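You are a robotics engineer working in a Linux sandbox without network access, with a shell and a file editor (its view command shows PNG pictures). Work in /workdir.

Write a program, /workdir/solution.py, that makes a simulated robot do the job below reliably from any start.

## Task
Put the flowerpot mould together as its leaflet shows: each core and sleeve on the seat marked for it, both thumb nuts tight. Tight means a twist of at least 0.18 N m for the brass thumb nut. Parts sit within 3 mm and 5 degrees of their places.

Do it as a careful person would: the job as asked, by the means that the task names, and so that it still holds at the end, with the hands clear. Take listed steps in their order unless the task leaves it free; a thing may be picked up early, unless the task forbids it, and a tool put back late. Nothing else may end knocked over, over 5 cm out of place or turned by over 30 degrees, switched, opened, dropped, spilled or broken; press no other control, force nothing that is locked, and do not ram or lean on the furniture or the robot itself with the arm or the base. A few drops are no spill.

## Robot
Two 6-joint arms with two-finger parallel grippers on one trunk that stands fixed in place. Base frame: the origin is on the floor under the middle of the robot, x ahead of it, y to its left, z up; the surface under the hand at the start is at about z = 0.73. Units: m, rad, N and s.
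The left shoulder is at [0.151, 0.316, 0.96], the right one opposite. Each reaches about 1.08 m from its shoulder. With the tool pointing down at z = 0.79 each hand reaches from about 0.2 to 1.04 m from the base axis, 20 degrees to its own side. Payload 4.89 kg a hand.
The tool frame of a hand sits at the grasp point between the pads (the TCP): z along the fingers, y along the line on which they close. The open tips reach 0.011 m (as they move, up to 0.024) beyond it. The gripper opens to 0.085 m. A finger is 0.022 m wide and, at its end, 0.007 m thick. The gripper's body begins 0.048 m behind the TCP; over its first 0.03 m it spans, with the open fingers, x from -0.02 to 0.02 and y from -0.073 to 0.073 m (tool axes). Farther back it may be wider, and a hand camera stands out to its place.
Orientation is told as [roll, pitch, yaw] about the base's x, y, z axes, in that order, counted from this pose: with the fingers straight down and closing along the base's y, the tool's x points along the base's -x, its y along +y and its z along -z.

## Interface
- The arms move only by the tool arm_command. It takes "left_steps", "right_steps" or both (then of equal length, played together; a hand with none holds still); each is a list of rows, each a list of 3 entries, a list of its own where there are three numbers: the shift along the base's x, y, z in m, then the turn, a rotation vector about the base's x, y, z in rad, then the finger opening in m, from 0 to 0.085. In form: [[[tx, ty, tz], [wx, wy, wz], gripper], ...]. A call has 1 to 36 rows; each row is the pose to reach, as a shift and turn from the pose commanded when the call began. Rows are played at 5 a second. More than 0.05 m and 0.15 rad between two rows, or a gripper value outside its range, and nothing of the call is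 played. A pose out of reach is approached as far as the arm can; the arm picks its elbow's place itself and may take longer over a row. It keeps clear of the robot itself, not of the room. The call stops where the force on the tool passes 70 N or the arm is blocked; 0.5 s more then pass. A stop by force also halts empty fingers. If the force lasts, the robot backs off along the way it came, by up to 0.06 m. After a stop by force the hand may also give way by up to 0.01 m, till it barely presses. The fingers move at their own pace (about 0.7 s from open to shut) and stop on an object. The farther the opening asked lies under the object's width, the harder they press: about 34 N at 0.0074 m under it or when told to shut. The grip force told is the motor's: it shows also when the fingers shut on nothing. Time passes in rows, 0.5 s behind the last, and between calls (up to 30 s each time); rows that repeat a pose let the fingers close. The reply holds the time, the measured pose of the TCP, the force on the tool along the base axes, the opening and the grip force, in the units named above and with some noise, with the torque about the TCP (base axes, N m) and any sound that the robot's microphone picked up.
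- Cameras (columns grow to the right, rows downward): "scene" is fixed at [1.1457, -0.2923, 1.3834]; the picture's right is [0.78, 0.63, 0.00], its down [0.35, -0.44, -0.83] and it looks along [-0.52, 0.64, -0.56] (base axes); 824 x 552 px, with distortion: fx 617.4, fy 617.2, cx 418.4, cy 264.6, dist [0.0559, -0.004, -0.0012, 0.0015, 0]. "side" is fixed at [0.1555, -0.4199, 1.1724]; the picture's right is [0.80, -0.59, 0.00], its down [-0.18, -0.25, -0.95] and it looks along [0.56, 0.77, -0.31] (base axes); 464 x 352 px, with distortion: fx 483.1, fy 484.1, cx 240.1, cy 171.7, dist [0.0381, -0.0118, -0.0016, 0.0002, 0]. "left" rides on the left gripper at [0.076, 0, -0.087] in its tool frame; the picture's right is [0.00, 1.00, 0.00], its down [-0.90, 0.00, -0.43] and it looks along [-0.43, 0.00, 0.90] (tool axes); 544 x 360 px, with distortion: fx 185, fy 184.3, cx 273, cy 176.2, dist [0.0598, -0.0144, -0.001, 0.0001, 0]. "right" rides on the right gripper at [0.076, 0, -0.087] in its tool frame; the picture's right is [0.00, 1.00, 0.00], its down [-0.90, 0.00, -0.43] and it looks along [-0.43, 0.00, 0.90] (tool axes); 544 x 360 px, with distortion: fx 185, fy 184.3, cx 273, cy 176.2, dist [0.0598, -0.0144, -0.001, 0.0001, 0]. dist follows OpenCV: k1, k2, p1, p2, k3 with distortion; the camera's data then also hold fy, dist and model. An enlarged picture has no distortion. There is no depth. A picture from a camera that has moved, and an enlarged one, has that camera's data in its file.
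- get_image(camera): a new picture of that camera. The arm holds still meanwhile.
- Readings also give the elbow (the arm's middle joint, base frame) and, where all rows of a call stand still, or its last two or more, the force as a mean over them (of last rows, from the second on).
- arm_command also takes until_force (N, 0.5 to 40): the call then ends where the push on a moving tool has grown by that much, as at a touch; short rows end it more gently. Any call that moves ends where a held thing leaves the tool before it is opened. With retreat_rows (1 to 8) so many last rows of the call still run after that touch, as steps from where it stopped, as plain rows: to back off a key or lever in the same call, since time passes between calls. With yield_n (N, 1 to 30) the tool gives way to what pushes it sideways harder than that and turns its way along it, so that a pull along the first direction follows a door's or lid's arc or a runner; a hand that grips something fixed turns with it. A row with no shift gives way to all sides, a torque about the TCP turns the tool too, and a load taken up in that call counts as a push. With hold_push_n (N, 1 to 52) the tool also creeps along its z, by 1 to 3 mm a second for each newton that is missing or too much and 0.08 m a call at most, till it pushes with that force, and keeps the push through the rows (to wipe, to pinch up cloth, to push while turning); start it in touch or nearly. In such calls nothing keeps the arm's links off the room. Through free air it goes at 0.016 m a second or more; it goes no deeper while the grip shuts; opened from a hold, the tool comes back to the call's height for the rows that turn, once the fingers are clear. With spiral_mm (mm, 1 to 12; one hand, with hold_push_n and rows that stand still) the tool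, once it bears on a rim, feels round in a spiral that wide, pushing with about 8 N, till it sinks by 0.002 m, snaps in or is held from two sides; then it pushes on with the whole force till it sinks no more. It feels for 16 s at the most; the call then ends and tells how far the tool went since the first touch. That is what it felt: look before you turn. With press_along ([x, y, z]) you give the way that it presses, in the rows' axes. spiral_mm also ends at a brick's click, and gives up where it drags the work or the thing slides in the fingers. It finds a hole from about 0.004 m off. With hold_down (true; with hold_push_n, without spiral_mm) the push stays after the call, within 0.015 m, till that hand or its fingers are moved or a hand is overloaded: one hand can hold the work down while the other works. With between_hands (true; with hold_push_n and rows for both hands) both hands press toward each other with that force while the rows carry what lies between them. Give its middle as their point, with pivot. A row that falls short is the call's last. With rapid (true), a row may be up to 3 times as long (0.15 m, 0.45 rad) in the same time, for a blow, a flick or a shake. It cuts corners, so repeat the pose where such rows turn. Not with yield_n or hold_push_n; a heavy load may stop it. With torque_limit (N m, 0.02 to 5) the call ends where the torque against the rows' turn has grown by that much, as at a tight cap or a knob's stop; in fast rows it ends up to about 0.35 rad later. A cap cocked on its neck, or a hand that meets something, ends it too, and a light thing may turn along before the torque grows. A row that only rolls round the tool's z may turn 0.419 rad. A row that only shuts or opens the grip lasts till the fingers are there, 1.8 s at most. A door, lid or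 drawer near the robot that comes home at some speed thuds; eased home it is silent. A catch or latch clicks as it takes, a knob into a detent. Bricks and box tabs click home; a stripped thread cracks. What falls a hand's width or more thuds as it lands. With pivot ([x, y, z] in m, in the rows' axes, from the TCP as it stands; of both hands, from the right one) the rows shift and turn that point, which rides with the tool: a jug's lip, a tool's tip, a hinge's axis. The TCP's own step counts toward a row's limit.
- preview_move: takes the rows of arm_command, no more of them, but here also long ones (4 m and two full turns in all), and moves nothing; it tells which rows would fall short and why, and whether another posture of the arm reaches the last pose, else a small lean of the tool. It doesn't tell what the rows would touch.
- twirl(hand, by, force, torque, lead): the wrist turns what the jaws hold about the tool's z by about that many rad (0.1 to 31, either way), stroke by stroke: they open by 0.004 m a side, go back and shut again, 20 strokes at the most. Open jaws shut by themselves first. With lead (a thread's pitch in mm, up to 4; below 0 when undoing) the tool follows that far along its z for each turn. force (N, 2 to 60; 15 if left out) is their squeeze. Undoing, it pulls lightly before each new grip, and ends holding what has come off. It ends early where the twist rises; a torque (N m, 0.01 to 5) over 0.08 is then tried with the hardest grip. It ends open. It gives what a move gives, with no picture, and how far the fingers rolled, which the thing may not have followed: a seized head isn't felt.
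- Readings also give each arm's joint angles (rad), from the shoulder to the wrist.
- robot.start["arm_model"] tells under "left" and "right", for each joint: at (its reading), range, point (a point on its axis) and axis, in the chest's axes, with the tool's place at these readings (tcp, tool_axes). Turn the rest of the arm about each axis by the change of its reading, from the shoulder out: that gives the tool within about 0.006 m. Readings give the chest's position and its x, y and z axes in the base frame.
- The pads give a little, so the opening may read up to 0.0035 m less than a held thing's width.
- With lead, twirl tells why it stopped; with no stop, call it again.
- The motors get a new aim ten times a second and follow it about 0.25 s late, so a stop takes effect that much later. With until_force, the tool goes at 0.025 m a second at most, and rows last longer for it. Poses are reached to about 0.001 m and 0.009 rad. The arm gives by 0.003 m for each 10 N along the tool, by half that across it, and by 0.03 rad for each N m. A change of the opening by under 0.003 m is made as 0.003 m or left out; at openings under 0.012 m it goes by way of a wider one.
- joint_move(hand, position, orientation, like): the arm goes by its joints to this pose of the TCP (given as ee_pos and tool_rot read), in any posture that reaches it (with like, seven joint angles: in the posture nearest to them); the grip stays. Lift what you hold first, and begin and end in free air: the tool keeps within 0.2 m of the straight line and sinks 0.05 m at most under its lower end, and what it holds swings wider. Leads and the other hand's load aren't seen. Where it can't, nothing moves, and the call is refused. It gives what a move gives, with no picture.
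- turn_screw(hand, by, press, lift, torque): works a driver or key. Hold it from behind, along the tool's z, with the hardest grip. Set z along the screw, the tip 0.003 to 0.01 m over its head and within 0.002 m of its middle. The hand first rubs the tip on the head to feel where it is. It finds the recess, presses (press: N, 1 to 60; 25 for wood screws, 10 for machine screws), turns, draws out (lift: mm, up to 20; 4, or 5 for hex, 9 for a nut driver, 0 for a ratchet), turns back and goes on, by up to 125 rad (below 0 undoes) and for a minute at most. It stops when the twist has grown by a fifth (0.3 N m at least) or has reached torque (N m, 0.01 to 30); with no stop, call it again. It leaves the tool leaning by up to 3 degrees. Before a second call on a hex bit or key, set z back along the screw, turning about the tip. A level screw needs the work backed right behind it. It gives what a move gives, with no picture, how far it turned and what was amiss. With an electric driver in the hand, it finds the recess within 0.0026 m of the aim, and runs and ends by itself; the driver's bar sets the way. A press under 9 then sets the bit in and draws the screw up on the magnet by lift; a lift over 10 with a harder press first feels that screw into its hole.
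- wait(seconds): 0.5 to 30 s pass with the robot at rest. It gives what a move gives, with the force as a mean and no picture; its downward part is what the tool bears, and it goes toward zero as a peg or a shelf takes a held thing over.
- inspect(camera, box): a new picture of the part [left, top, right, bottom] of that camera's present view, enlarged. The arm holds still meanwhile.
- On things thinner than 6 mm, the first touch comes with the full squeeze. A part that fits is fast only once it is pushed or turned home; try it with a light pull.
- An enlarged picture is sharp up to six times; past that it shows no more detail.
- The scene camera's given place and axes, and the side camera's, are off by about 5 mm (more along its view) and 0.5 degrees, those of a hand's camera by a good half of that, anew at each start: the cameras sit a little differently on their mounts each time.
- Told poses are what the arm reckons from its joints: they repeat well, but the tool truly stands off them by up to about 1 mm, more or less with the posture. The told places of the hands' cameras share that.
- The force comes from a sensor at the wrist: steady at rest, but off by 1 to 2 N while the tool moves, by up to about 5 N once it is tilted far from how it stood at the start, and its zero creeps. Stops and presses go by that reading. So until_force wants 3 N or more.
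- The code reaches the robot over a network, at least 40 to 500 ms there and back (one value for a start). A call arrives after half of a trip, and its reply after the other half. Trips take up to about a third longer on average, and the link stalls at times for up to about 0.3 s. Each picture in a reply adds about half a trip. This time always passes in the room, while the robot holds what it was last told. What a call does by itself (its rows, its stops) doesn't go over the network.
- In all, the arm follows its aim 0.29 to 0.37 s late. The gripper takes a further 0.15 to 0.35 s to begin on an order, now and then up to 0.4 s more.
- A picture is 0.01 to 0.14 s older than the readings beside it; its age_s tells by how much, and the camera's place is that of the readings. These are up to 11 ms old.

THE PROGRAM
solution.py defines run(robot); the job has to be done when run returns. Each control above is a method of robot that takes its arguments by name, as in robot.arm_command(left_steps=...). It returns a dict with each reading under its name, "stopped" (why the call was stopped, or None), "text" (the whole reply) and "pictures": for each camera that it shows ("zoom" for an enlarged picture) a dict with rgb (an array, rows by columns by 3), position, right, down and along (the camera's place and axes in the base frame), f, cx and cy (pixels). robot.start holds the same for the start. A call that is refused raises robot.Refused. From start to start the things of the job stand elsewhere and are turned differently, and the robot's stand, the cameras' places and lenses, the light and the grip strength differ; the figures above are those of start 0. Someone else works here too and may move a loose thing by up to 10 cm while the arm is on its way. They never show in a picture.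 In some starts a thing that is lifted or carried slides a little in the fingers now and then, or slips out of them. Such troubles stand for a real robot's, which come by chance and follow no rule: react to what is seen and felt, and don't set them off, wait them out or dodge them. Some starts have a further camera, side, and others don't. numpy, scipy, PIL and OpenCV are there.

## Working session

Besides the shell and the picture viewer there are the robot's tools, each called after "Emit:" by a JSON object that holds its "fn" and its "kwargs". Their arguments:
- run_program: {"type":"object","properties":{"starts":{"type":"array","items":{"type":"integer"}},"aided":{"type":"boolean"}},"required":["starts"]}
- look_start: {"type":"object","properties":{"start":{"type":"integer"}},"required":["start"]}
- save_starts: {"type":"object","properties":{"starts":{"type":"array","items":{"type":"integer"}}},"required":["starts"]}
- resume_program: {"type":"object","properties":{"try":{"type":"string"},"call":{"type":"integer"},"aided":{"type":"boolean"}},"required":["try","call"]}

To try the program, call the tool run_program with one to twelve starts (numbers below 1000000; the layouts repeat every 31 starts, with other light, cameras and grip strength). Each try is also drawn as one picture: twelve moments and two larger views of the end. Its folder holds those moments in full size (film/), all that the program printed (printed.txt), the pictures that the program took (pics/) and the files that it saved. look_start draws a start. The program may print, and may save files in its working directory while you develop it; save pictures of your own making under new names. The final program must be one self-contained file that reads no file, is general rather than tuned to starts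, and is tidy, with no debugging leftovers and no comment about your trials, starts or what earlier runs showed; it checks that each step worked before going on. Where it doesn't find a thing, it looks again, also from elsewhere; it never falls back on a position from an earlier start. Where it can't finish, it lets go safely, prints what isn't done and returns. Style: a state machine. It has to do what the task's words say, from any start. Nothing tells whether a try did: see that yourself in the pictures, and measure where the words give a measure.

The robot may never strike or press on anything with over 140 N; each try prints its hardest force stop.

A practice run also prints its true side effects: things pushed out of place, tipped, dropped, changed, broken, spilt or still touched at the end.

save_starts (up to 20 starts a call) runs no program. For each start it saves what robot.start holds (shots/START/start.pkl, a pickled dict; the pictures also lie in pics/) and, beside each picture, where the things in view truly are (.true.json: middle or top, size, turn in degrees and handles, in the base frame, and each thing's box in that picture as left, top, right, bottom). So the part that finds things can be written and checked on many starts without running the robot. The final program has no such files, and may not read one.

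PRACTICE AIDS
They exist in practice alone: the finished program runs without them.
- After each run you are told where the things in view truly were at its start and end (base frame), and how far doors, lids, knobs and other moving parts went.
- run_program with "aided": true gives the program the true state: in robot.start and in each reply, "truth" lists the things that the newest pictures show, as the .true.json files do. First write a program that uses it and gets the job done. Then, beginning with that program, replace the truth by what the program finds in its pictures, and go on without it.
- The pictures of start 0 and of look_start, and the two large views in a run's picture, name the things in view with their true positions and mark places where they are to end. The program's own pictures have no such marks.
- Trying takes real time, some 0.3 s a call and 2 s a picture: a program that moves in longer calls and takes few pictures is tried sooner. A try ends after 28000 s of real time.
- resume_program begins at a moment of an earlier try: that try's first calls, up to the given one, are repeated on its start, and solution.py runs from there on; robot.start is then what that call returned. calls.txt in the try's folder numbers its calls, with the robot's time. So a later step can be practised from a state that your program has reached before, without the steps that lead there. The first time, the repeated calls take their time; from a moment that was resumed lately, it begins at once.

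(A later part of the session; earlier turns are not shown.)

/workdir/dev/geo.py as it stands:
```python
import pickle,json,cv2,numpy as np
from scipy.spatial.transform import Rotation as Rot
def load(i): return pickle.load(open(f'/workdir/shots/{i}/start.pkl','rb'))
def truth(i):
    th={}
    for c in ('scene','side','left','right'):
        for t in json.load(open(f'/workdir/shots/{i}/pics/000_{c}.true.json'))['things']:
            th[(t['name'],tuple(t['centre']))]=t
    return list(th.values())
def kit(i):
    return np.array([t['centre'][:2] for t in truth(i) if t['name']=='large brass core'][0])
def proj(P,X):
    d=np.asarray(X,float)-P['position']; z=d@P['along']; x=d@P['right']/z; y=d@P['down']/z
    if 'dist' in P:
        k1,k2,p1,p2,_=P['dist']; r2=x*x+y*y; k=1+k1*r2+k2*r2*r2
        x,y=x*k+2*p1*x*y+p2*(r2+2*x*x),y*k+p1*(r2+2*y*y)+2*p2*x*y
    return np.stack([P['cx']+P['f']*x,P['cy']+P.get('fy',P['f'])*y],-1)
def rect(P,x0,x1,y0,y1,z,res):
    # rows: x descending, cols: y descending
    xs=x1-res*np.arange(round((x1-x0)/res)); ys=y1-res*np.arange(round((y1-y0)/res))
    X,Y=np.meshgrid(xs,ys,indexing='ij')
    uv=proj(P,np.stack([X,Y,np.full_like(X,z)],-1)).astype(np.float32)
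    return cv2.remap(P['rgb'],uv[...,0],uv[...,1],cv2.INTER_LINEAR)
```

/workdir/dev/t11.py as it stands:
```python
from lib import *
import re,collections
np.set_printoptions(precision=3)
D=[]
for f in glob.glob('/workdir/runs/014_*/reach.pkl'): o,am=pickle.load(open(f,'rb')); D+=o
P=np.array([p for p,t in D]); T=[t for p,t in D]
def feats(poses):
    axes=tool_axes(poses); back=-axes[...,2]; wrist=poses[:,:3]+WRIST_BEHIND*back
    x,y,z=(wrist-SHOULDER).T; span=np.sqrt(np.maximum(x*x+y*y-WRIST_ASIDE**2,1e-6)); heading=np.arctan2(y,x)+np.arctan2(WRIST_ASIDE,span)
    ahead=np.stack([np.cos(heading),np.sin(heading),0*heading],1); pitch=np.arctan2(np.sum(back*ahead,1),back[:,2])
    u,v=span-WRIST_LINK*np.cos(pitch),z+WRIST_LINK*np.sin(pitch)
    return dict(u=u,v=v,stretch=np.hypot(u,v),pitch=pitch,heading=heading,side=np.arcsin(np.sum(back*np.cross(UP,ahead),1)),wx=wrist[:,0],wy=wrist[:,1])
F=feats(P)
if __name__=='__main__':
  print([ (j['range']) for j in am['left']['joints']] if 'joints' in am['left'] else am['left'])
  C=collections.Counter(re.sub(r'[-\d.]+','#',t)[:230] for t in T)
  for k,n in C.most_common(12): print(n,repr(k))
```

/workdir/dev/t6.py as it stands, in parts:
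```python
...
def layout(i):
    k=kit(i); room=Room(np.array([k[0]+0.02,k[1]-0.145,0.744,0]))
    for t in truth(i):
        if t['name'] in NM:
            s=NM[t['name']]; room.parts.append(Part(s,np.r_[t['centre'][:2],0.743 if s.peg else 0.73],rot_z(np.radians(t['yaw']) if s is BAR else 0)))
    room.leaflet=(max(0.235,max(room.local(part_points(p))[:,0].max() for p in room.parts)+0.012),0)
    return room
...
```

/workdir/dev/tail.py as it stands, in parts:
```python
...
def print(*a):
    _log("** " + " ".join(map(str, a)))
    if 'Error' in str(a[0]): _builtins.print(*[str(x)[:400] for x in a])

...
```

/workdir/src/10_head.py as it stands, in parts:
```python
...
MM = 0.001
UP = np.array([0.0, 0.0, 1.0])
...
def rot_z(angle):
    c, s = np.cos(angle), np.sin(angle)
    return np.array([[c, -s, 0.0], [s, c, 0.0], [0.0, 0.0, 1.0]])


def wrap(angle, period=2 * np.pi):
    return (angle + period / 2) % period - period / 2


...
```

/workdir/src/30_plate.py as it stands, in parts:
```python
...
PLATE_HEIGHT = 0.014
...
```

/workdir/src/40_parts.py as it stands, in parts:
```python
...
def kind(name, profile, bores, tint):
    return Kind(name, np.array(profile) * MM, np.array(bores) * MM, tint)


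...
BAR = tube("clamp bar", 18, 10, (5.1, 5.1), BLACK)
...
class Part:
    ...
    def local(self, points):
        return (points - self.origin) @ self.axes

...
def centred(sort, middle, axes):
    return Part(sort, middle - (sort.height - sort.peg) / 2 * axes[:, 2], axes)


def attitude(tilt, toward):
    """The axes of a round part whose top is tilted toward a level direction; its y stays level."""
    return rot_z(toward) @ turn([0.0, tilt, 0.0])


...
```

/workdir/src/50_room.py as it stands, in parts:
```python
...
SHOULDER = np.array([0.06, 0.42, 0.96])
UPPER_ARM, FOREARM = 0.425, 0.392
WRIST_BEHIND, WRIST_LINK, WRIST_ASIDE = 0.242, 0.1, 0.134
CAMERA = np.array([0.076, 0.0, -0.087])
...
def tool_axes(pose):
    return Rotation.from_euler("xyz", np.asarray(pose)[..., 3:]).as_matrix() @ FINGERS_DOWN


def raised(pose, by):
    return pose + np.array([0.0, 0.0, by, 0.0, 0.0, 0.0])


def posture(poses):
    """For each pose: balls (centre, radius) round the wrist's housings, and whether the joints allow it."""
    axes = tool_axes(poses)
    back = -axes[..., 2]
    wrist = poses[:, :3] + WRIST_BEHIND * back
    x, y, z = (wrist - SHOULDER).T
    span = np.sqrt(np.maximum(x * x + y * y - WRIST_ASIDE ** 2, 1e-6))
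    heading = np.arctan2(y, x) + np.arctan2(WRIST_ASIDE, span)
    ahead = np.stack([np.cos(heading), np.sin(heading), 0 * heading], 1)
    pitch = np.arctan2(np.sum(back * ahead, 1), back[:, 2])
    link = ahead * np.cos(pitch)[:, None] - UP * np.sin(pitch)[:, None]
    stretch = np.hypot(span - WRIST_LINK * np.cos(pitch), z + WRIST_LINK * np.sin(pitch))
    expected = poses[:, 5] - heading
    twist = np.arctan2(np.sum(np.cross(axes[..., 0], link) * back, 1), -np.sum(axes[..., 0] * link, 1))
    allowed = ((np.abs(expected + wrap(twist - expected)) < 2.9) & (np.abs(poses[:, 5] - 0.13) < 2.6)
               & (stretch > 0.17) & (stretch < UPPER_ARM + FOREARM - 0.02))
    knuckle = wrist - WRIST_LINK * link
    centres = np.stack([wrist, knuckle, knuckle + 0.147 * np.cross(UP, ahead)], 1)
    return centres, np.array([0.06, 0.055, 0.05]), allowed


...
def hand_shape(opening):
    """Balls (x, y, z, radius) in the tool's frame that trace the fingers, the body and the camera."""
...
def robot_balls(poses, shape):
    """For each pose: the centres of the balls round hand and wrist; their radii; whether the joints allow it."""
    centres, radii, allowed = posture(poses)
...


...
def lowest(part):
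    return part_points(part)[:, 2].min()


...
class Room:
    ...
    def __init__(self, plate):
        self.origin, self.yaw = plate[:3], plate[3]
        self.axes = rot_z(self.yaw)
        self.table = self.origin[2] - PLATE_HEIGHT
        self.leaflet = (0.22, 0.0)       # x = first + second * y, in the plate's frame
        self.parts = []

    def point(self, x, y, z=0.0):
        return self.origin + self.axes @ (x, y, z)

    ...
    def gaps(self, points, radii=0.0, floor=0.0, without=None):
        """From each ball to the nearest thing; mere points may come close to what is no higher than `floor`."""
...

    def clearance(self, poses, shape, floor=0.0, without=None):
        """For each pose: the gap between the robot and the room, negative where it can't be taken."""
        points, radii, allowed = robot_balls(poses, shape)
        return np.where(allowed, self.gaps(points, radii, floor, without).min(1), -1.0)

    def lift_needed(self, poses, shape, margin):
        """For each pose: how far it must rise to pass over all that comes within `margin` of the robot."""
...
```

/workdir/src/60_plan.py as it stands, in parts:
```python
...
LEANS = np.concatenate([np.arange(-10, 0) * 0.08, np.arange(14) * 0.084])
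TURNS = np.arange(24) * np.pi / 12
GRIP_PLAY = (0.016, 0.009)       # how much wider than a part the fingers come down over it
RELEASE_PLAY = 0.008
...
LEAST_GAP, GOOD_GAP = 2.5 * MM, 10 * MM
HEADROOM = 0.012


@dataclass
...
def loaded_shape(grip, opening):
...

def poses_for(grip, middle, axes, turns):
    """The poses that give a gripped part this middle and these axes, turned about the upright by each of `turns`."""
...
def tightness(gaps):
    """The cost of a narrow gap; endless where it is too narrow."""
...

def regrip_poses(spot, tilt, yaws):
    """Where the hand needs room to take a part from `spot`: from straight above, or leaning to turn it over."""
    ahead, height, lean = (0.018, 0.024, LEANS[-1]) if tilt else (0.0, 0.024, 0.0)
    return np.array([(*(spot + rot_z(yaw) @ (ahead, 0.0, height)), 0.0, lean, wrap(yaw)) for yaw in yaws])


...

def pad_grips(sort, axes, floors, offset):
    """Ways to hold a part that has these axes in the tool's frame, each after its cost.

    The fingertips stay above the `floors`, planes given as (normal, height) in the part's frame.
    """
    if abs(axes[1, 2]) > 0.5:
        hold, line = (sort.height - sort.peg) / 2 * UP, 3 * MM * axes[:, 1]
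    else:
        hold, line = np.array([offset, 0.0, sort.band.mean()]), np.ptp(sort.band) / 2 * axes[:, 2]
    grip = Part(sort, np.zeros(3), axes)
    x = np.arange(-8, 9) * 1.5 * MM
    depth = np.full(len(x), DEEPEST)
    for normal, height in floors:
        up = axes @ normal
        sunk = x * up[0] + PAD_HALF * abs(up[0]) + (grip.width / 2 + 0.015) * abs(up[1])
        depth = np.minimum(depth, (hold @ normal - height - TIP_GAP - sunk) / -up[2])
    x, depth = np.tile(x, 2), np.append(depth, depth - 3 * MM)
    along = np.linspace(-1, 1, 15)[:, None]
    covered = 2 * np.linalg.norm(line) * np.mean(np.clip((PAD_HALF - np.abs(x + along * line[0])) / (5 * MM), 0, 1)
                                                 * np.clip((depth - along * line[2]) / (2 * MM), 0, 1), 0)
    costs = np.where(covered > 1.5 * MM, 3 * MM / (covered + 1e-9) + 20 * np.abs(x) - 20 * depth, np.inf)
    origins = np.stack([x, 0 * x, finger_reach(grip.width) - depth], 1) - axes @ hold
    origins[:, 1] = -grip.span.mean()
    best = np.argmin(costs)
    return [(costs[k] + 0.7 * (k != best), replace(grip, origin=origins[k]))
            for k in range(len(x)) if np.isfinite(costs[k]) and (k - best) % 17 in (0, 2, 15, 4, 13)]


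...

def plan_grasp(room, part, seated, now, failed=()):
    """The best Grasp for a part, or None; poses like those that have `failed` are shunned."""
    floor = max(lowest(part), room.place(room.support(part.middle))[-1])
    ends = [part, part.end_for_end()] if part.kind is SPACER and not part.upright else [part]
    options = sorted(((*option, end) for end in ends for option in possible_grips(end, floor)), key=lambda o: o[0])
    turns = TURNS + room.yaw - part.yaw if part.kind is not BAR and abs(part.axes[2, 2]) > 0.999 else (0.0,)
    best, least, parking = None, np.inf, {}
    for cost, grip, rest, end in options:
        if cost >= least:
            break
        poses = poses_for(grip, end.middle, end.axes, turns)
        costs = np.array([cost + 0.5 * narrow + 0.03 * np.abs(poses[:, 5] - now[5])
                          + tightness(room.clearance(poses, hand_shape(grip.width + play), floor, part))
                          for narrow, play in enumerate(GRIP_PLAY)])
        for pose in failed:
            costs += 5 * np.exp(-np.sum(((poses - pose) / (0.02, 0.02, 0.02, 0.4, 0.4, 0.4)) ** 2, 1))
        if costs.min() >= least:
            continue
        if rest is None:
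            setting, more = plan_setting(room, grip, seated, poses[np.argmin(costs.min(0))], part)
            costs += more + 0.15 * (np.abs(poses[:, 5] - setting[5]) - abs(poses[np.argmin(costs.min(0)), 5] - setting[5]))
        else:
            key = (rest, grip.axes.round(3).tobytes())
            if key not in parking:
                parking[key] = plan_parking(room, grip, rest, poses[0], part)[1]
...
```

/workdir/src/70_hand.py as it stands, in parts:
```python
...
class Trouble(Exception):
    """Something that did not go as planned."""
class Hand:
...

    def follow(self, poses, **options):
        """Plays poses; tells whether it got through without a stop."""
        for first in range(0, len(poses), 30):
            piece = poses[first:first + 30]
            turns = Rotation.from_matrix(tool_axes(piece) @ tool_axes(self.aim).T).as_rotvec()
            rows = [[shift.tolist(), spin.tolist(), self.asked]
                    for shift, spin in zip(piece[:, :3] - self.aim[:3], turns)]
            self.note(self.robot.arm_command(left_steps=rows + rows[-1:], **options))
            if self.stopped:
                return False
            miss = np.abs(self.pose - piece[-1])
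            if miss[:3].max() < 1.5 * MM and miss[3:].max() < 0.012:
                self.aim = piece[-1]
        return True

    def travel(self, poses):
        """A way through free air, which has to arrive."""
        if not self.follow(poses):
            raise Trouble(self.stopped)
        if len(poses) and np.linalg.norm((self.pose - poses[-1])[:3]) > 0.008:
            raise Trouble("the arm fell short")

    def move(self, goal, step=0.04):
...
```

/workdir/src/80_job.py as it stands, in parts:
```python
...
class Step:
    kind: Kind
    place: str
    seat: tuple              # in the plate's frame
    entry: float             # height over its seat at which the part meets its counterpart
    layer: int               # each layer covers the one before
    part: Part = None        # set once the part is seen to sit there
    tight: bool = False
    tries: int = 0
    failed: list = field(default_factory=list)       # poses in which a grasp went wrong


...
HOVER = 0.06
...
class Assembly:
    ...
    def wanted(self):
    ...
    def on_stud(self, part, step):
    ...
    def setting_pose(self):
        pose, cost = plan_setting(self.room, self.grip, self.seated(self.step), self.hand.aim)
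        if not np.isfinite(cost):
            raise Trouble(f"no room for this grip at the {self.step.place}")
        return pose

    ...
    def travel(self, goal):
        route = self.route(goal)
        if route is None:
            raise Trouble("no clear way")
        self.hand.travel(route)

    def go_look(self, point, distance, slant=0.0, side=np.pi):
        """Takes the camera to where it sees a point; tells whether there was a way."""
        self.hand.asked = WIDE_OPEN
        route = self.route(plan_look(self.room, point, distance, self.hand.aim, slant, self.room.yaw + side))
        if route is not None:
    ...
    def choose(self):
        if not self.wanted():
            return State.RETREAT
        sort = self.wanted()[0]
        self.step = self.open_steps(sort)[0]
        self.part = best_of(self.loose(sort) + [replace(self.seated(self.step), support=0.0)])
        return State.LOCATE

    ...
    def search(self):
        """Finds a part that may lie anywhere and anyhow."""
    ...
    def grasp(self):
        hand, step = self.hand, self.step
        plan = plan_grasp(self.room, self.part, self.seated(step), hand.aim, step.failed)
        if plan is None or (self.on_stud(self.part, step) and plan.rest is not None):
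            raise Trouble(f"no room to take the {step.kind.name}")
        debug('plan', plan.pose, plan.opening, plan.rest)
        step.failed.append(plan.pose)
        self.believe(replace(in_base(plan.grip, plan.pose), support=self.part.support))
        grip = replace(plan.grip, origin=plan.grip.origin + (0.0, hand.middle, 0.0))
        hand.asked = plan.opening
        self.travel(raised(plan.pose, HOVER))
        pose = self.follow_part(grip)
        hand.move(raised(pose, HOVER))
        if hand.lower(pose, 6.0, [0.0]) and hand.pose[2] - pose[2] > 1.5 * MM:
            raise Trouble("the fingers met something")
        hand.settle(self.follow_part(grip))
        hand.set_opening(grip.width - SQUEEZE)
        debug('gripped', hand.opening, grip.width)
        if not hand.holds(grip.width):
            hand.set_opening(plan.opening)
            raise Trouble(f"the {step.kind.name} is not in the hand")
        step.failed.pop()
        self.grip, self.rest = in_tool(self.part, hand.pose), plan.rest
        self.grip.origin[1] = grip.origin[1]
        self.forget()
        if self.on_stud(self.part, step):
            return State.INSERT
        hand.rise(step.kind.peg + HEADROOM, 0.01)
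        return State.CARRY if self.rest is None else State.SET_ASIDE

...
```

View /workdir/dev/m.png

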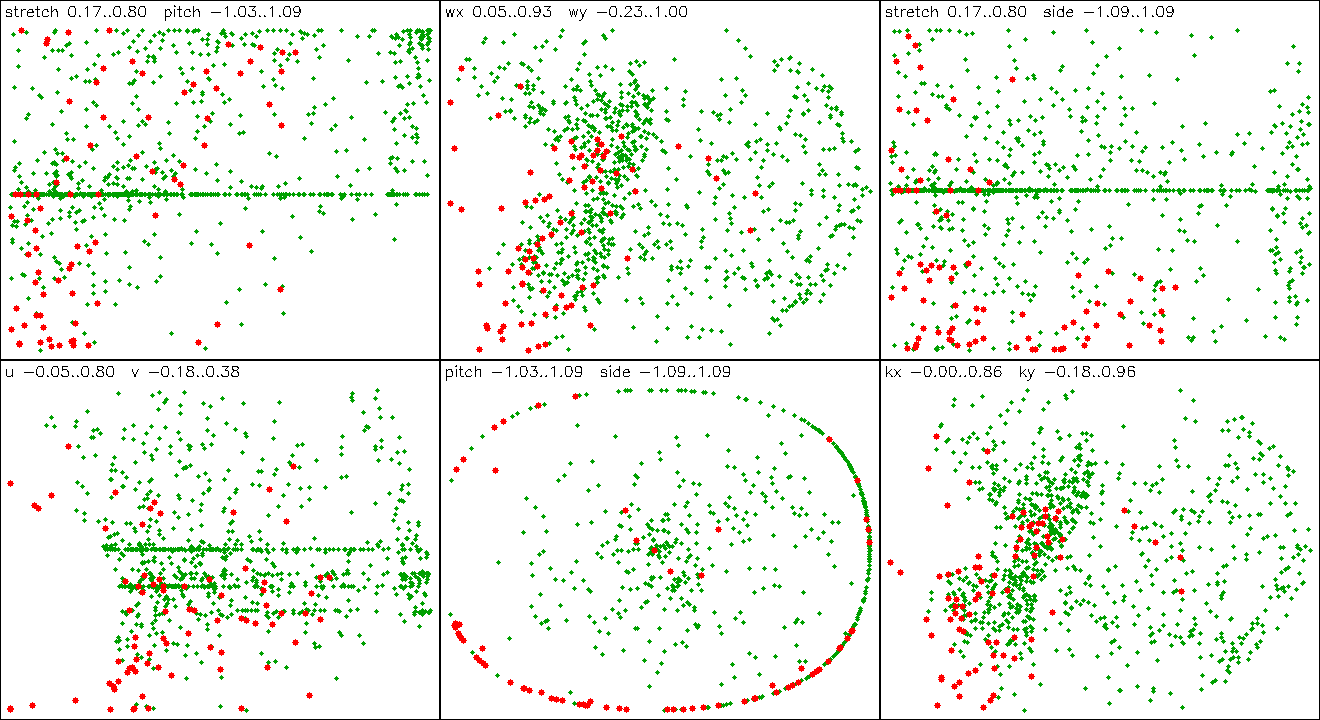

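```bash
cd /workdir/dev; cat > t12.py <<'E'
from t11 import *
bad=np.array([t!='every row is in reach' for t in T])
h=F['heading']; ahead=np.stack([np.cos(h),np.sin(h),0*h],1); left=np.cross(UP,ahead)
st=F['stretch']; a=np.arctan2(F['v'],F['u'])+np.arccos((UPPER_ARM**2+st**2-FOREARM**2)/(2*UPPER_ARM*st))
elbow=SHOULDER+UPPER_ARM*(np.cos(a)[:,None]*ahead+np.sin(a)[:,None]*UP)
c,_,_=posture(P); wrist,kn=c[:,0],c[:,1]; ax=tool_axes(P); cam=P[:,:3]+ax@CAMERA
def seg(p,a,b):
    d=b-a; t=np.clip(np.sum((p-a)*d,1)/np.sum(d*d,1),0,1); return np.linalg.norm(p-a-t[:,None]*d,axis=1)
G=dict(camfore=seg(cam,elbow-0.007*left,kn+0.127*left),camup=seg(cam,SHOULDER-0.138*left,elbow-0.138*left),knup=seg(kn,SHOULDER-0.138*left,elbow-0.138*left),
 wup=seg(wrist,SHOULDER-0.138*left,elbow-0.138*left),u=F['u'],st=st,kx=kn[:,0],ky=kn[:,1],wx=wrist[:,0],wy=wrist[:,1],cx=cam[:,0],cy=cam[:,1],camsh=np.linalg.norm((cam-SHOULDER)[:,:2],axis=1),side=F['side'],pitch=F['pitch'],lean=P[:,4],z=P[:,2],tsh=np.linalg.norm((P[:,:3]-SHOULDER)[:,:2],axis=1))
if __name__=='__main__':
  o=np.argsort(G['camfore']); print([(round(G['camfore'][k]*1000),int(bad[k])) for k in o[:70]])
  m=G['camfore']>0.0
  keys=list(G); print(keys)
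  for k in sorted(np.flatnonzero(bad),key=lambda k:-st[k]):
    print(' '.join(f'{G[n][k]*1000:4.0f}' for n in keys),re.search(r'short by (\S+) m and (\S+)',T[k]).groups())
E
python3 t12.py
```

```text
[(57, 1), (73, 1), (73, 0), (73, 0), (73, 0), (73, 0), (73, 1), (74, 0), (74, 0), (74, 1), (74, 0), (74, 0), (74, 0), (75, 0), (75, 0), (75, 1), (75, 1), (75, 1), (75, 0), (76, 1), (76, 0), (76, 1), (77, 0), (77, 0), (77, 0), (77, 0), (77, 1), (78, 0), (78, 0), (79, 0), (79, 0), (80, 0), (80, 1), (81, 1), (81, 0), (81, 1), (83, 0), (83, 0), (83, 0), (84, 1), (84, 1), (84, 0), (85, 0), (86, 1), (86, 1), (86, 1), (87, 0), (88, 0), (89, 0), (89, 0), (89, 0), (90, 0), (90, 0), (91, 0), (91, 1), (91, 0), (91, 0), (93, 0), (93, 1), (94, 1), (94, 0), (94, 0), (94, 0), (94, 0), (95, 0), (95, 1), (95, 0), (95, 0), (96, 0), (97, 0)]
['camfore', 'camup', 'knup', 'wup', 'u', 'st', 'kx', 'ky', 'wx', 'wy', 'cx', 'cy', 'camsh', 'side', 'pitch', 'lean', 'z', 'tsh']
 108  422  392  490  594  596  190 -175  215 -228  271  -65  529 -665  943 1090  820  499 ('0.0', '0.122')
 106  421  392  490  574  577   96 -168  113 -225  194  -73  511 -673  938 1090  820  481 ('0.0', '0.175')
  77  483  392  492  520  575  289  -65  346 -134  446    6  566 -1029  458 1090 1051  559 ('0.32', '0.0')
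  84  457  392  492  575  575  205 -152  236 -213  320  -62  548 -829  817 1090  755  526 ('0.482', '0.0')
 160  467  392  388  554  574  600  238  680  231  760  384  701 -959 -634 1090  755  719 ('0.0', '0.175')
  76  477  391  490  557  557  211 -132  251 -205  357  -69  572 -922  598 1048  808  560 ('0.36', '0.0')
 118  413  389  488  544  545  141 -135  162 -187  214  -22  468 -600  976 1090  755  435 ('0.0', '0.105')
  94  406  387  478  507  529  132 -100  156 -158  238   -6  462 -757  881 1090  922  436 ('0.0', '0.175')
 136  481  387  423  524  528  598  359  691  372  699  545  651 -1059 -338 1090  820  663 ('0.183', '0.0')
  81  414  383  472  471  514  104  -68  129 -133  232    6  449 -847  798 1090  983  429 ('0.381', '0.0')
 125  388  378  474  496  496  141  -87  164 -137  200   32  412 -555  995 1090  755  378 ('0.057', '0.0')
 185  448  372  353  468  479  547  414  609  432  675  591  639 -775 -867 1090  820  665 ('0.0', '0.157')
  74  448  372  472  478  479  104  -75  131 -146  249  -21  479 -922  699 1090  755  464 ('0.345', '0.0')
  75  461  367  466  465  465  160  -54  201 -131  324   -9  504 -1014  505 1090  805  496 ('0.275', '0.0')
  84  411  366  463  461  463  212  -36  251  -92  315   69  434 -828  817 1090  820  413 ('0.0', '0.14')
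  86  472  365  461  460  461  174  -45  222 -127  354  -16  525 -1061  324 1090  847  523 ('0.229', '0.0')
 200  406  360  316  415  451  483  526  530  556  588  718  606 -582 -984 1090  755  639 ('0.0', '0.122')
  76  429  357  457  444  444  256   -0  306  -56  366  106  439 -904  727 1090  755  423 ('0.0', '0.14')
  73  405  351  441  398  431  290   68  351   20  391  188  405 -936  676 1090  952  391 ('0.0', '0.052')
  95  467  350  447  424  429  232   10  295  -65  415   60  506 -1080  191 1090  898  506 ('0.185', '0.0')
 105  463  348  430  425  425  502  469  594  509  519  664  520 -1089   64 1090  820  523 ('0.004', '0.0')
 102  459  343  428  415  416  211   11  273  -68  403   46  508 -1088   96 1090  820  510 ('0.158', '0.0')
 121  431  326  382  372  387  254   76  329   11  451  133  485 -1085 -139 1090  755  493 ('0.088', '0.0')
  98  436  324  405  375  383  218   55  286  -17  402  110  462 -1084  149 1090  755  464 ('0.159', '0.0')
  75  414  320  420  376  376  125   27  167  -50  287   74  413 -1012  511 1090  820  406 ('0.227', '0.0')
  81  370  314  413  367  368  201   55  247    3  295  168  345 -846  799 1090  755  325 ('0.0', '0.087')
  91  421  308  397  352  358  334  162  423  125  468  292  427 -1073  249 1090  755  427 ('0.0', '0.07')
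 277  320  305  393  349  353   94  793   76  854  235  785  404  755  883 1090  820  408 ('0.399', '0.0')
 208  216  281  365  319  319  198  738  199  784  206  611  241   49 1089 1090  755  210 ('0.006', '0.0')
  86  319  274  369  310  310   83   83  113   23  194  176  279 -813  832 1090  771  258 ('0.0', '0.175')
  75  375  274  373  307  310  149   97  204   30  301  173  345 -1012  510 1090  755  339 ('0.239', '0.0')
 282  446  268  362  300  302  141  102  203   23  164  -42  474    0    0    0  755  422 ('0.038', '0.0')
 169  458  267  352  238  301  319  507  369  562  310  724  393 -903 -727 1090 1098  416 ('0.193', '0.0')
  86  280  266  332  250  299   73  137  111   73  187  228  230 -804  741 1034  933  214 ('0.331', '0.0')
 130  371  265  301  273  298  346  524  412  593  312  733  402 -1030 -323 1061  755  414 ('0.069', '0.0')
 261  193  259  295   65  290  174  324  260  363  272  376  217  138  325 -352  984  187 ('0.036', '0.0')
 139  427  258  356  231  289  295  294  388  297  418  467  361 -1050 -378 1090 1058  376 ('0.215', '0.0')
 154  289  256  204  227  287  323  434  368  464  436  623  427 -503 -1004 1081  755  460 ('0.0', '0.14')
 133  367  244  296  264  271  350  358  440  383  428  555  392 -1057 -347 1090  820  406 ('0.107', '0.0')
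 154  332  242  229  247  268  319  530  359  582  316  749  416 -789 -855 1090  820  443 ('0.247', '0.0')
 132  260  239  181  197  265  291  478  326  518  347  690  394 -528 -1006 1090  755  427 ('0.388', '0.0')
 270  264  239  185  198  265  209  233  263  216  354   69  458  617 -968 1090  755  500 ('0.176', '0.0')
 117  306  238  222  214  264  305  482  359  539  294  698  363 -946 -659 1090  755  385 ('0.158', '0.0')
 190  359  237  232  257  262  339  497  380  536  402  707  447 -600 -976 1090  878  478 ('0.357', '0.0')
 145  379  237  296  262  262  354  423  433  465  396  633  398 -1026 -467 1090  887  414 ('0.12', '0.0')
 188  310  235  330  257  260  145  143  215   71  182  140  306    0    0    0  755  381 ('0.028', '0.0')
 148  412  234  328  214  259  241  244  327  225  409  377  352 -1018 -493 1090 1040  369 ('0.0', '0.175')
  73  316  234  329  257  258  123  137  175   75  257  227  275 -967  618 1090  820  267 ('0.0', '0.175')
 216   91  233  236  159  257  250  505  271  547  233  379  178  205 1073 1085  961  183 ('0.081', '0.0')
 269  397  231  331  250  255  161  155  235   92  241   64  399 -171  238 -292  755  305 ('0.02', '0.0')
 174  310  221  195  224  244  313  482  351  520  383  690  421 -527 -1006 1090  836  454 ('0.375', '0.017')
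 139  336  221  244  230  243  326  412  400  453  374  623  374 -973 -570 1077  820  393 ('0.148', '0.0')
 162  321  218  317  236  240  133  159  204   88  232  185  291 -146   80  166  755  332 ('0.032', '0.0')
  99  213  212  145  149  232  259  394  302  424  366  584  348 -514 -1011 1090  755  381 ('0.0', '0.14')
 148  284  209  177  200  229  300  395  350  421  412  582  388 -619 -967 1090  820  419 ('0.0', '0.14')
 252  153  207  272  219  227   77  676   53  722  200  632  254  471 1025 1090  820  259 ('0.299', '0.0')
  57  152  205  132  -53  224  116  546   62  547  199  444  141 -546  999 1090  982  173 ('0.155', '0.0')
 130  306  202  209  202  221  296  365  370  393  380  565  352 -943 -664 1090  820  373 ('0.209', '0.0')
 135  286  202  180  194  221  274  519  306  574  247  736  367 -755 -883 1090  820  395 ('0.227', '0.0')
 158  276  198  164  188  216  285  470  322  511  348  681  389 -505 -984 1065  820  420 ('0.361', '0.0')
 187  298  197  290  214  215  147  183  226  122  210  178  285   67  -91 -113  755  367 ('0.01', '0.0')
 297  273  197  177  183  215  181  228  245  202  279   33  445  838 -808 1090  808  485 ('0.165', '0.0')
  93  270  195  185  158  213  267  422  332  479  263  637  298 -1009 -520 1090  755  317 ('0.098', '0.0')
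 300  329  192  195  198  210  174  210  236  178  301   21  466  545 -804  935  820  491 ('0.184', '0.0')
 193  340  192  290  206  209  134  185  211  122  261  179  314    0    0    0  755  334 ('0.022', '0.0')
 101  285  192  207  166  209  118  215  194  161  320  280  295 -1055 -357 1090  755  311 ('0.089', '0.0')
 301  259  191  176  155  208  257  363  333  397  454  275  420  983 -585 1090  765  459 ('0.041', '0.0')
 123  324  191  253  201  208  299  453  372  518  275  660  323 -1074 -243 1090  820  335 ('0.052', '0.0')
 234   89  182  235   30  198  140  308  232  347  192  282  191    0    0    0  914  186 ('0.013', '0.0')
 307  263  182  185  147  198  214  294  306  299  353  133  410 1045 -400 1090  755  447 ('0.071', '0.0')
 124  341  181  279  139  196  186  273  284  264  316  434  257 -1082 -176 1090 1004  270 ('0.25', '0.017')
 138  270  176  155  166  191  269  466  309  516  287  687  351 -667 -871 1040  820  377 ('0.228', '0.0')
 218  119  173  252  187  188  161  627  154  673  209  509  173  141 1085 1090  755  169 ('0.037', '0.0')
 178  257  171  270  180  186  135  208  218  153  202  227  240    0    0    0  765  310 ('0.014', '0.0')
 240   50  179   89  -53  185   -2  342   52  336  180  221  233  546 -999 1090  755  273 ('0.348', '0.0')
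 124  135  173   77  -54  185   20  305   75  312  197  434  138 -570 -989 1090  755  172 ('0.22', '0.0')
 277  182  166  101   78  180  182  324  249  350  384  242  369  878 -761 1090  755  411 ('0.166', '0.0')
 256   89  165  203   -5  179  181  363  221  455  267  395  209    0    0    0  897  165 ('0.051', '0.0')
 207   96  160  214    4  173  118  299  209  339  188  356  143  268 -145 -304  917  241 ('0.009', '0.0')
  80  135  158   61   -9  172  101  292  159  315  216  478  167 -732 -900 1090  755  196 ('0.0', '0.122')
```

```bash
cd /workdir/dev; cat > t13.py <<'E'
from t12 import *
def rep(name,m): print(name,m.sum(),'bad',(m&bad).sum())
side,lean,pitch=G['side'],G['lean'],G['pitch']
for lo,hi in((0.5,0.8),(0.8,0.9),(0.9,1.0),(1.0,1.1)):
  for a,b in ((-1.2,-0.8),(-0.8,-0.5),(-0.5,-0.3),(-0.3,1.2)):
    rep(f'lean {lo}-{hi} side {a}..{b}',(lean>=lo)&(lean<hi)&(side>=a)&(side<b)&(st>0.27)&(G['kx']>0.17))
r1=(lean>0.9)&(side<-0.4)
for smin in (0.2,0.22,0.25,0.27,0.3):
  for kx in (0.15,0.17,0.2):
    ok=~r1&(st>smin)&(G['kx']>kx); print(smin,kx,'allowed',ok.sum(),'bad',(ok&bad).sum(),end=' | ')
  print()
ok=~r1&(st>0.22)&(G['kx']>0.17)
for k in np.flatnonzero(ok&bad): print(P[k],{n:round(float(G[n][k]),2) for n in ('st','u','kx','ky','wx','side','pitch','camup','camsh','tsh')},T[k][28:130])
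m=r1&(st>0.27)
for a,b in ((-1.1,-0.5),(-0.5,0),(0,0.5),(0.5,1.1)):
  print([ (f'{(m&(pitch>=a)&(pitch<b)&(st>=c)&(st<d)&bad).sum()}/{(m&(pitch>=a)&(pitch<b)&(st>=c)&(st<d)).sum()}') for c,d in((0.27,0.4),(0.4,0.6),(0.6,0.8))])
E
python3 t13.py
```

```text
lean 0.5-0.8 side -1.2..-0.8 0 bad 0
lean 0.5-0.8 side -0.8..-0.5 6 bad 0
lean 0.5-0.8 side -0.5..-0.3 2 bad 0
lean 0.5-0.8 side -0.3..1.2 27 bad 0
lean 0.8-0.9 side -1.2..-0.8 1 bad 0
lean 0.8-0.9 side -0.8..-0.5 4 bad 0
lean 0.8-0.9 side -0.5..-0.3 3 bad 0
lean 0.8-0.9 side -0.3..1.2 9 bad 0
lean 0.9-1.0 side -1.2..-0.8 4 bad 0
lean 0.9-1.0 side -0.8..-0.5 3 bad 0
lean 0.9-1.0 side -0.5..-0.3 1 bad 0
lean 0.9-1.0 side -0.3..1.2 4 bad 0
lean 1.0-1.1 side -1.2..-0.8 47 bad 20
lean 1.0-1.1 side -0.8..-0.5 42 bad 4
lean 1.0-1.1 side -0.5..-0.3 12 bad 0
lean 1.0-1.1 side -0.3..1.2 120 bad 1
0.2 0.15 allowed 735 bad 8 | 0.2 0.17 allowed 711 bad 7 | 0.2 0.2 allowed 684 bad 3 | 
0.22 0.15 allowed 702 bad 5 | 0.22 0.17 allowed 680 bad 4 | 0.22 0.2 allowed 656 bad 2 | 
0.25 0.15 allowed 637 bad 5 | 0.25 0.17 allowed 619 bad 4 | 0.25 0.2 allowed 597 bad 2 | 
0.27 0.15 allowed 600 bad 2 | 0.27 0.17 allowed 583 bad 2 | 0.27 0.2 allowed 564 bad 0 | 
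0.3 0.15 allowed 521 bad 1 | 0.3 0.17 allowed 508 bad 1 | 0.3 0.2 allowed 494 bad 0 | 
[0.208 0.569 0.755 0.    1.09  1.612] {'st': 0.32, 'u': 0.32, 'kx': 0.2, 'ky': 0.74, 'wx': 0.2, 'side': 0.05, 'pitch': 1.09, 'camup': 0.22, 'camsh': 0.24, 'tsh': 0.21} row 3 (row 3: the arm would meet the robot's body; short by 0.006 m and 0.0 rad; no clear posture reac
[ 0.204  0.301  0.984  0.    -0.352 -2.312] {'st': 0.29, 'u': 0.06, 'kx': 0.17, 'ky': 0.32, 'wx': 0.26, 'side': 0.14, 'pitch': 0.33, 'camup': 0.19, 'camsh': 0.22, 'tsh': 0.19} row 3 (row 3: the arm would meet the robot's body; short by 0.036 m and 0.0 rad; no clear posture reac
[0.376 0.033 0.755 0.    1.09  2.126] {'st': 0.26, 'u': 0.2, 'kx': 0.21, 'ky': 0.23, 'wx': 0.26, 'side': 0.62, 'pitch': -0.97, 'camup': 0.26, 'camsh': 0.46, 'tsh': 0.5} row 3 (row 3: the arm would meet the robot's body; short by 0.176 m and 0.0 rad; no clear posture reac
[0.224 0.339 0.961 0.    1.085 1.35 ] {'st': 0.26, 'u': 0.16, 'kx': 0.25, 'ky': 0.5, 'wx': 0.27, 'side': 0.21, 'pitch': 1.07, 'camup': 0.09, 'camsh': 0.18, 'tsh': 0.18} row 3 (row 3: the arm would meet the robot's body; short by 0.081 m and 0.0 rad; no clear posture reac
['2/6', '3/4', '0/0']
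['4/5', '1/1', '0/1']
['2/7', '5/6', '0/3']
['5/16', '13/35', '0/32']
```

```bash
cd /workdir && python3 - <<'E'
def sub(p,a,b):
    s=open(p).read(); assert s.count(a)==1,(p,a,s.count(a)); open(p,'w').write(s.replace(a,b))
R='src/50_room.py'; J='src/80_job.py'; H='src/70_hand.py'; P='src/60_plan.py'
sub(R,'''    allowed = ((np.abs(expected + wrap(twist - expected)) < 2.9) & (np.abs(poses[:, 5] - 0.13) < 2.6)
               & (stretch > 0.17) & (stretch < UPPER_ARM + FOREARM - 0.02))
    knuckle = wrist - WRIST_LINK * link
    centres = np.stack([wrist, knuckle, knuckle + 0.147 * np.cross(UP, ahead)], 1)
''','''    knuckle, left, lean = wrist - WRIST_LINK * link, np.cross(UP, ahead), poses[:, 4]
    meets_forearm = (lean > 0.93) & (np.sum(back * left, 1) < -0.43) & (stretch < 0.62)
    allowed = ((np.abs(expected + wrap(twist - expected)) < 2.9) & (np.abs(poses[:, 5] - 0.13) < 2.6)
               & (stretch > 0.17 + 0.1 * np.abs(lean)) & (stretch < UPPER_ARM + FOREARM - 0.02)
               & (knuckle[:, 0] > TRUNK_FRONT) & ~meets_forearm)
    centres = np.stack([wrist, knuckle, knuckle + 0.147 * left], 1)
''')
sub(R,'UPPER_ARM, FOREARM =','TRUNK_FRONT = 0.19\nUPPER_ARM, FOREARM =')
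sub(R,'''        self.parts = []
''','''        self.parts = []
        self.shunned = []                # poses that have gone wrong
''')
sub(R,'''        points, radii, allowed = robot_balls(poses, shape)
        return np.where(allowed, self.gaps''','''        points, radii, allowed = robot_balls(poses, shape)
        for pose in self.shunned:
            allowed &= np.any(np.abs(poses - pose) > (0.025, 0.025, np.inf, 0.2, 0.2, 0.3), 1)
        return np.where(allowed, self.gaps''')
sub(P,'''now, failed=()):
    """The best Grasp for a part, or None; poses like those that have `failed` are shunned."""''','''now):
    """The best Grasp for a part, or None."""''')
sub(P,'''        for pose in failed:
            costs += 5 * np.exp(-np.sum(((poses - pose) / (0.02, 0.02, 0.02, 0.4, 0.4, 0.4)) ** 2, 1))
''','')
sub(H,'''        """A way through free air, which has to arrive."""
        if not self.follow(poses):
            raise Trouble(self.stopped)
        if len(poses) and np.linalg.norm((self.pose - poses[-1])[:3]) > 0.008:
            raise Trouble("the arm fell short")
''','''        """A way through free air, where nothing may stop the arm."""
        if not self.follow(poses):
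            raise Trouble(self.stopped)
''')
sub(H,'''    def follow(self''','''    def is_at(self, pose, shift, angle):
        return np.all(np.abs(self.pose - pose) < (shift,) * 3 + (angle,) * 3)

    def follow(self''')
sub(H,'''            miss = np.abs(self.pose - piece[-1])
            if miss[:3].max() < 1.5 * MM and miss[3:].max() < 0.012:
''','''            if self.is_at(piece[-1], 1.5 * MM, 0.012):
''')
sub(J,'''        self.hand.travel(route)

    def go_look''','''        self.hand.travel(route)
        if not self.hand.is_at(goal, 5 * MM, 0.04):
            self.room.shunned.append(goal)
            raise Trouble("the arm fell short")

    def go_look''')
sub(J,'    failed: list = field(default_factory=list)       # poses in which a grasp went wrong\n','')
sub(J,'''hand.aim, step.failed)
        if plan is None or (self.on_stud(self.part, step) and plan.rest is not None):
''','''hand.aim)
        if plan is None or (self.on_stud(self.part, step) and plan.rest is not None):
            room.shunned.clear()
''')
sub(J,'''        hand, step = self.hand, self.step
        plan = plan_grasp(self.room,''','''        hand, room, step = self.hand, self.room, self.step
        plan = plan_grasp(room,''')
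sub(J,'        step.failed.append(plan.pose)\n','')
sub(J,'''        self.travel(raised(plan.pose, HOVER))
''','''        self.travel(raised(plan.pose, HOVER))
        room.shunned.append(plan.pose)       # till the part is in the hand
''')
sub(J,'step.failed.pop()','room.shunned.pop()')
sub(J,'''        sort = self.wanted()[0]
''','''        sort = self.wanted()[0]
        self.room.shunned.clear()
''')
E
cd dev; python3 - <<'E'
from t11 import *
bad=np.array([t!='every row is in reach' for t in T]); ok=posture(P)[2]; print(ok.sum(),(ok&bad).sum()); print(P[ok&bad])
E
(python3 t6.py $(seq 0 15) > a.out 2>&1 &); python3 t6.py $(seq 16 30) > b.out 2>&1; sleep 25; cat a.out b.out | grep -E "NO|LOOP|g[0-4] " | cut -c1-260
(timeout 300 python3 t9.py 1 30 > a.out 2>&1 &); timeout 300 python3 t9.py 2 30 > b.out 2>&1; sleep 30; cat a.out b.out | wc -l;  cat a.out b.out | grep BAD| cut -c1-220
```

```text
727 1
[[0.208 0.569 0.755 0.    1.09  1.612]]
0 8 thumb nu l0.84>0.84 g4 c0.6 R0.0 n13 h12 t4
3 12 spacer l0.00>0.00 g4 c0.3 n13 h77 t2; thumb nu l0.59>0.59 g9 c0.5 R0.0 n11 h25 t2; thumb nu l0.59>0.59 g12 c0.5 R0.0 n11 h12 t2
19 29 red slee l0.00>0.00 g5 c0.6 n21 h48 t2; spacer l0.00>0.00 g3 c0.3 n13 h77 t4; clamp ba NONE t20
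20 7 blue sle l-0.56>-0.56 g11 c0.0 n20 h60 t2; thumb nu l0.00>0.00 g3 c0.0 n9 h77 t0
27 7 large co l0.25>0.25 g6 c0.0 n14 h60 t0; spacer l0.08>0.08 g3 c0.2 n15 h77 t2; thumb nu l0.00>0.00 g4 c0.0 n11 h77 t0; thumb nu l0.59>0.59 g8 c0.5 R0.0 n10 h25 t2
28 8 large co l0.25>0.25 g5 c0.0 n14 h51 t1; yellow s l-0.40>-0.40 g4 c0.0 n18 h45 t3; red slee l0.42>0.42 g13 c0.0 n16 h48 t0
38
BAD 30 medium c 107 [ 84 206  -3] | NONE t5 5
BAD 23 pouring  90 [  39 -117   -5] | NONE t5 5
BAD 5 red slee 90 [22  6 17] | NONE t8 8
BAD 29 yellow s 180 [117 -24   3] | l0.08>0.08 g7 c1.4 R3.1 , l0.08>0.08 g36 c0.2 R3.1 , l0.08>0.08 g36 c0.2 R3.1 , l0.08>0.08 g36 c0.2 R3.1 , l0.08>0.08 g36 c0.2 R3.1 , l0.08>0.08 g36 c0.2 R3.1 , LOOP 151
BAD 24 yellow s 90 [-28  26  15] | NONE t7 7
```

```bash
cd /workdir && python3 - <<'E'
p='src/60_plan.py'; s=open(p).read()
a=s.index('def regrip_poses'); b=s.index('def pad_grips')
s=s[:a]+'''def regrip_poses(sort, tilt, yaws):
    """Where the hand needs room to take a part from the origin: from straight above, or leaning to turn it over."""
    ahead, lean = (0.018, min(sort.lying_tilt - 0.65, LEANS[-1])) if tilt else (0.0, 0.0)
    return np.array([(*(rot_z(yaw) @ (ahead, 0.0, 0.024)), 0.0, lean, wrap(yaw)) for yaw in yaws])


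def plan_parking(room, grip, tilt, now, without=None):
    """The best pose for resting a gripped part at a tilt on a free spot of the table, and its cost."""
    sort, axes = grip.kind, attitude(tilt, room.yaw)
    spots = np.array([room.point(x, y, -PLATE_HEIGHT)
                      for x in np.arange(-0.22, 0.22, 0.02) for y in np.arange(-0.22, 0.21, 0.02)])
    free = room.gaps(spots, floor=room.table, without=without)
    spots, free = np.pad(spots, ((0, 0), (0, 3)))[free > sort.radius + GOOD_GAP], free[free > sort.radius + GOOD_GAP]
    rise = -lowest(centred(sort, np.zeros(3), axes)) * UP
    poses = (spots[:, None] + poses_for(grip, rise, axes, TURNS)).reshape(-1, 6)
    later = (spots[:, None] + regrip_poses(sort, tilt, room.yaw + TURNS)).reshape(-1, 6)
    costs = (np.repeat(3 * np.linalg.norm((spots - now)[:, :2], axis=1) + 30 * np.maximum(0.06 - free, 0), len(TURNS))
             + 0.1 * np.abs(poses[:, 5] - now[5])
             + tightness(room.clearance(poses, WRIST_ALONE) - 2 * MM) + tightness(room.clearance(later, WRIST_ALONE) - 6 * MM))
    loaded, empty = loaded_shape(grip, grip.width + RELEASE_PLAY), hand_shape(2 * sort.radius + GRIP_PLAY[0])
    best, least = None, np.inf
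    for some in np.array_split(np.argsort(costs), len(costs) // 100)[:20]:
        if costs[some[0]] + 0.4 >= least:
            break
        total = (costs[some] + tightness(room.clearance(poses[some], loaded, room.table, without))
                 + tightness(room.clearance(later[some], empty, room.table, without) - 2 * MM))
        if total.min() < least:
            best, least = poses[some[np.argmin(total)]], total.min()
    return best, least


'''+s[b:]
s=s.replace('HEADROOM = 0.012\n','HEADROOM = 0.012\nWRIST_ALONE = np.zeros((0, 4))\n')
open(p,'w').write(s)
E
cd dev; python3 - <<'E'
from t6 import *
from t11 import feats
np.set_printoptions(precision=3)
room=layout(19); print(room.origin,room.leaflet)
for p in room.parts: print(p.kind.name,(room.local(p.origin)*1000).round(),round(np.degrees(p.yaw)))
bar=[p for p in room.parts if p.kind is BAR][0]
for off in (0,0.03,-0.03,0.065,-0.065):
  for side in (0,np.pi):
    P=np.array([[*(bar.origin+bar.axes@(off,0,0.025)),0,l,wrap(bar.yaw+side)] for l in LEANS[::2]]); f=feats(P); c,_,ok=posture(P)
    print(off,round(P[0,5],2),ok.astype(int),(f['stretch']*100).round().astype(int),(c[:,1,0]*100).round().astype(int))
E
grep -A8 "LOCATE clamp" ../runs/011_start19/log.txt | cut -c1-200
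```

```text
[0.498 0.355 0.744] (np.float64(0.249), 0)
small core [ 35. 145.  -1.] 0
yellow sleeve [-104.   -3.  -14.] 0
pouring cup [ -20. -150.   -1.] 0
medium core [ 90. 145.  -1.] 0
red sleeve [ 220. -216.  -14.] 0
pouring cup [  35. -150.   -1.] 0
large core [-20. 145.  -1.] 0
blue sleeve [146.  88. -14.] 0
pouring cup [  90. -150.   -1.] 0
clamp bar [-175.  149.  -14.] -82
spacer [-165.  -87.  -14.] 0
spacer [ 38.   7. -14.] 0
thumb nut [103. -10. -14.] 0
thumb nut [ 138. -109.  -14.] 0
0 -1.43 [1 0 0 0 0 0 0 0 0 0 0 0] [25 22 20 18 16 15 14 14 15 16 18 20] [27 27 27 26 26 25 25 25 25 25 25 25]
0 1.71 [0 0 0 0 0 0 0 0 0 0 1 1] [17 16 15 14 14 15 16 18 20 23 26 29] [25 25 25 25 25 25 26 26 27 27 27 28]
0.03 -1.43 [0 0 0 0 0 0 0 0 0 0 0 0] [23 21 18 16 15 14 14 15 16 17 19 21] [27 27 26 26 26 25 25 25 25 25 25 26]
0.03 1.71 [0 0 0 0 0 0 0 0 0 0 0 0] [19 17 16 15 14 14 15 17 19 21 24 27] [25 25 25 25 25 25 26 26 27 27 27 28]
-0.03 -1.43 [1 1 0 0 0 0 0 0 0 0 0 0] [27 24 22 19 17 15 14 14 14 15 17 19] [27 27 27 26 26 26 25 25 25 25 25 25]
-0.03 1.71 [0 0 0 0 0 0 0 0 1 1 1 1] [16 15 14 14 14 15 17 19 22 25 28 31] [25 25 25 25 25 26 26 26 27 27 27 27]
0.065 -1.43 [0 0 0 0 0 0 0 0 0 0 0 0] [21 19 17 15 14 14 15 16 17 19 21 24] [27 27 26 26 25 25 25 25 25 25 26 27]
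0.065 1.71 [0 0 0 0 0 0 0 0 0 0 0 0] [21 19 17 16 15 14 14 15 17 19 21 24] [26 25 25 25 25 25 25 26 26 27 27 28]
-0.065 -1.43 [1 1 1 1 1 0 0 0 0 0 0 0] [30 27 24 21 19 17 15 14 14 15 17 19] [27 27 27 27 26 26 26 25 25 25 25 25]
-0.065 1.71 [0 0 0 0 0 0 1 1 1 1 1 1] [16 15 14 14 15 17 19 22 24 28 31 34] [25 25 25 25 26 26 26 27 27 27 27 27]
```

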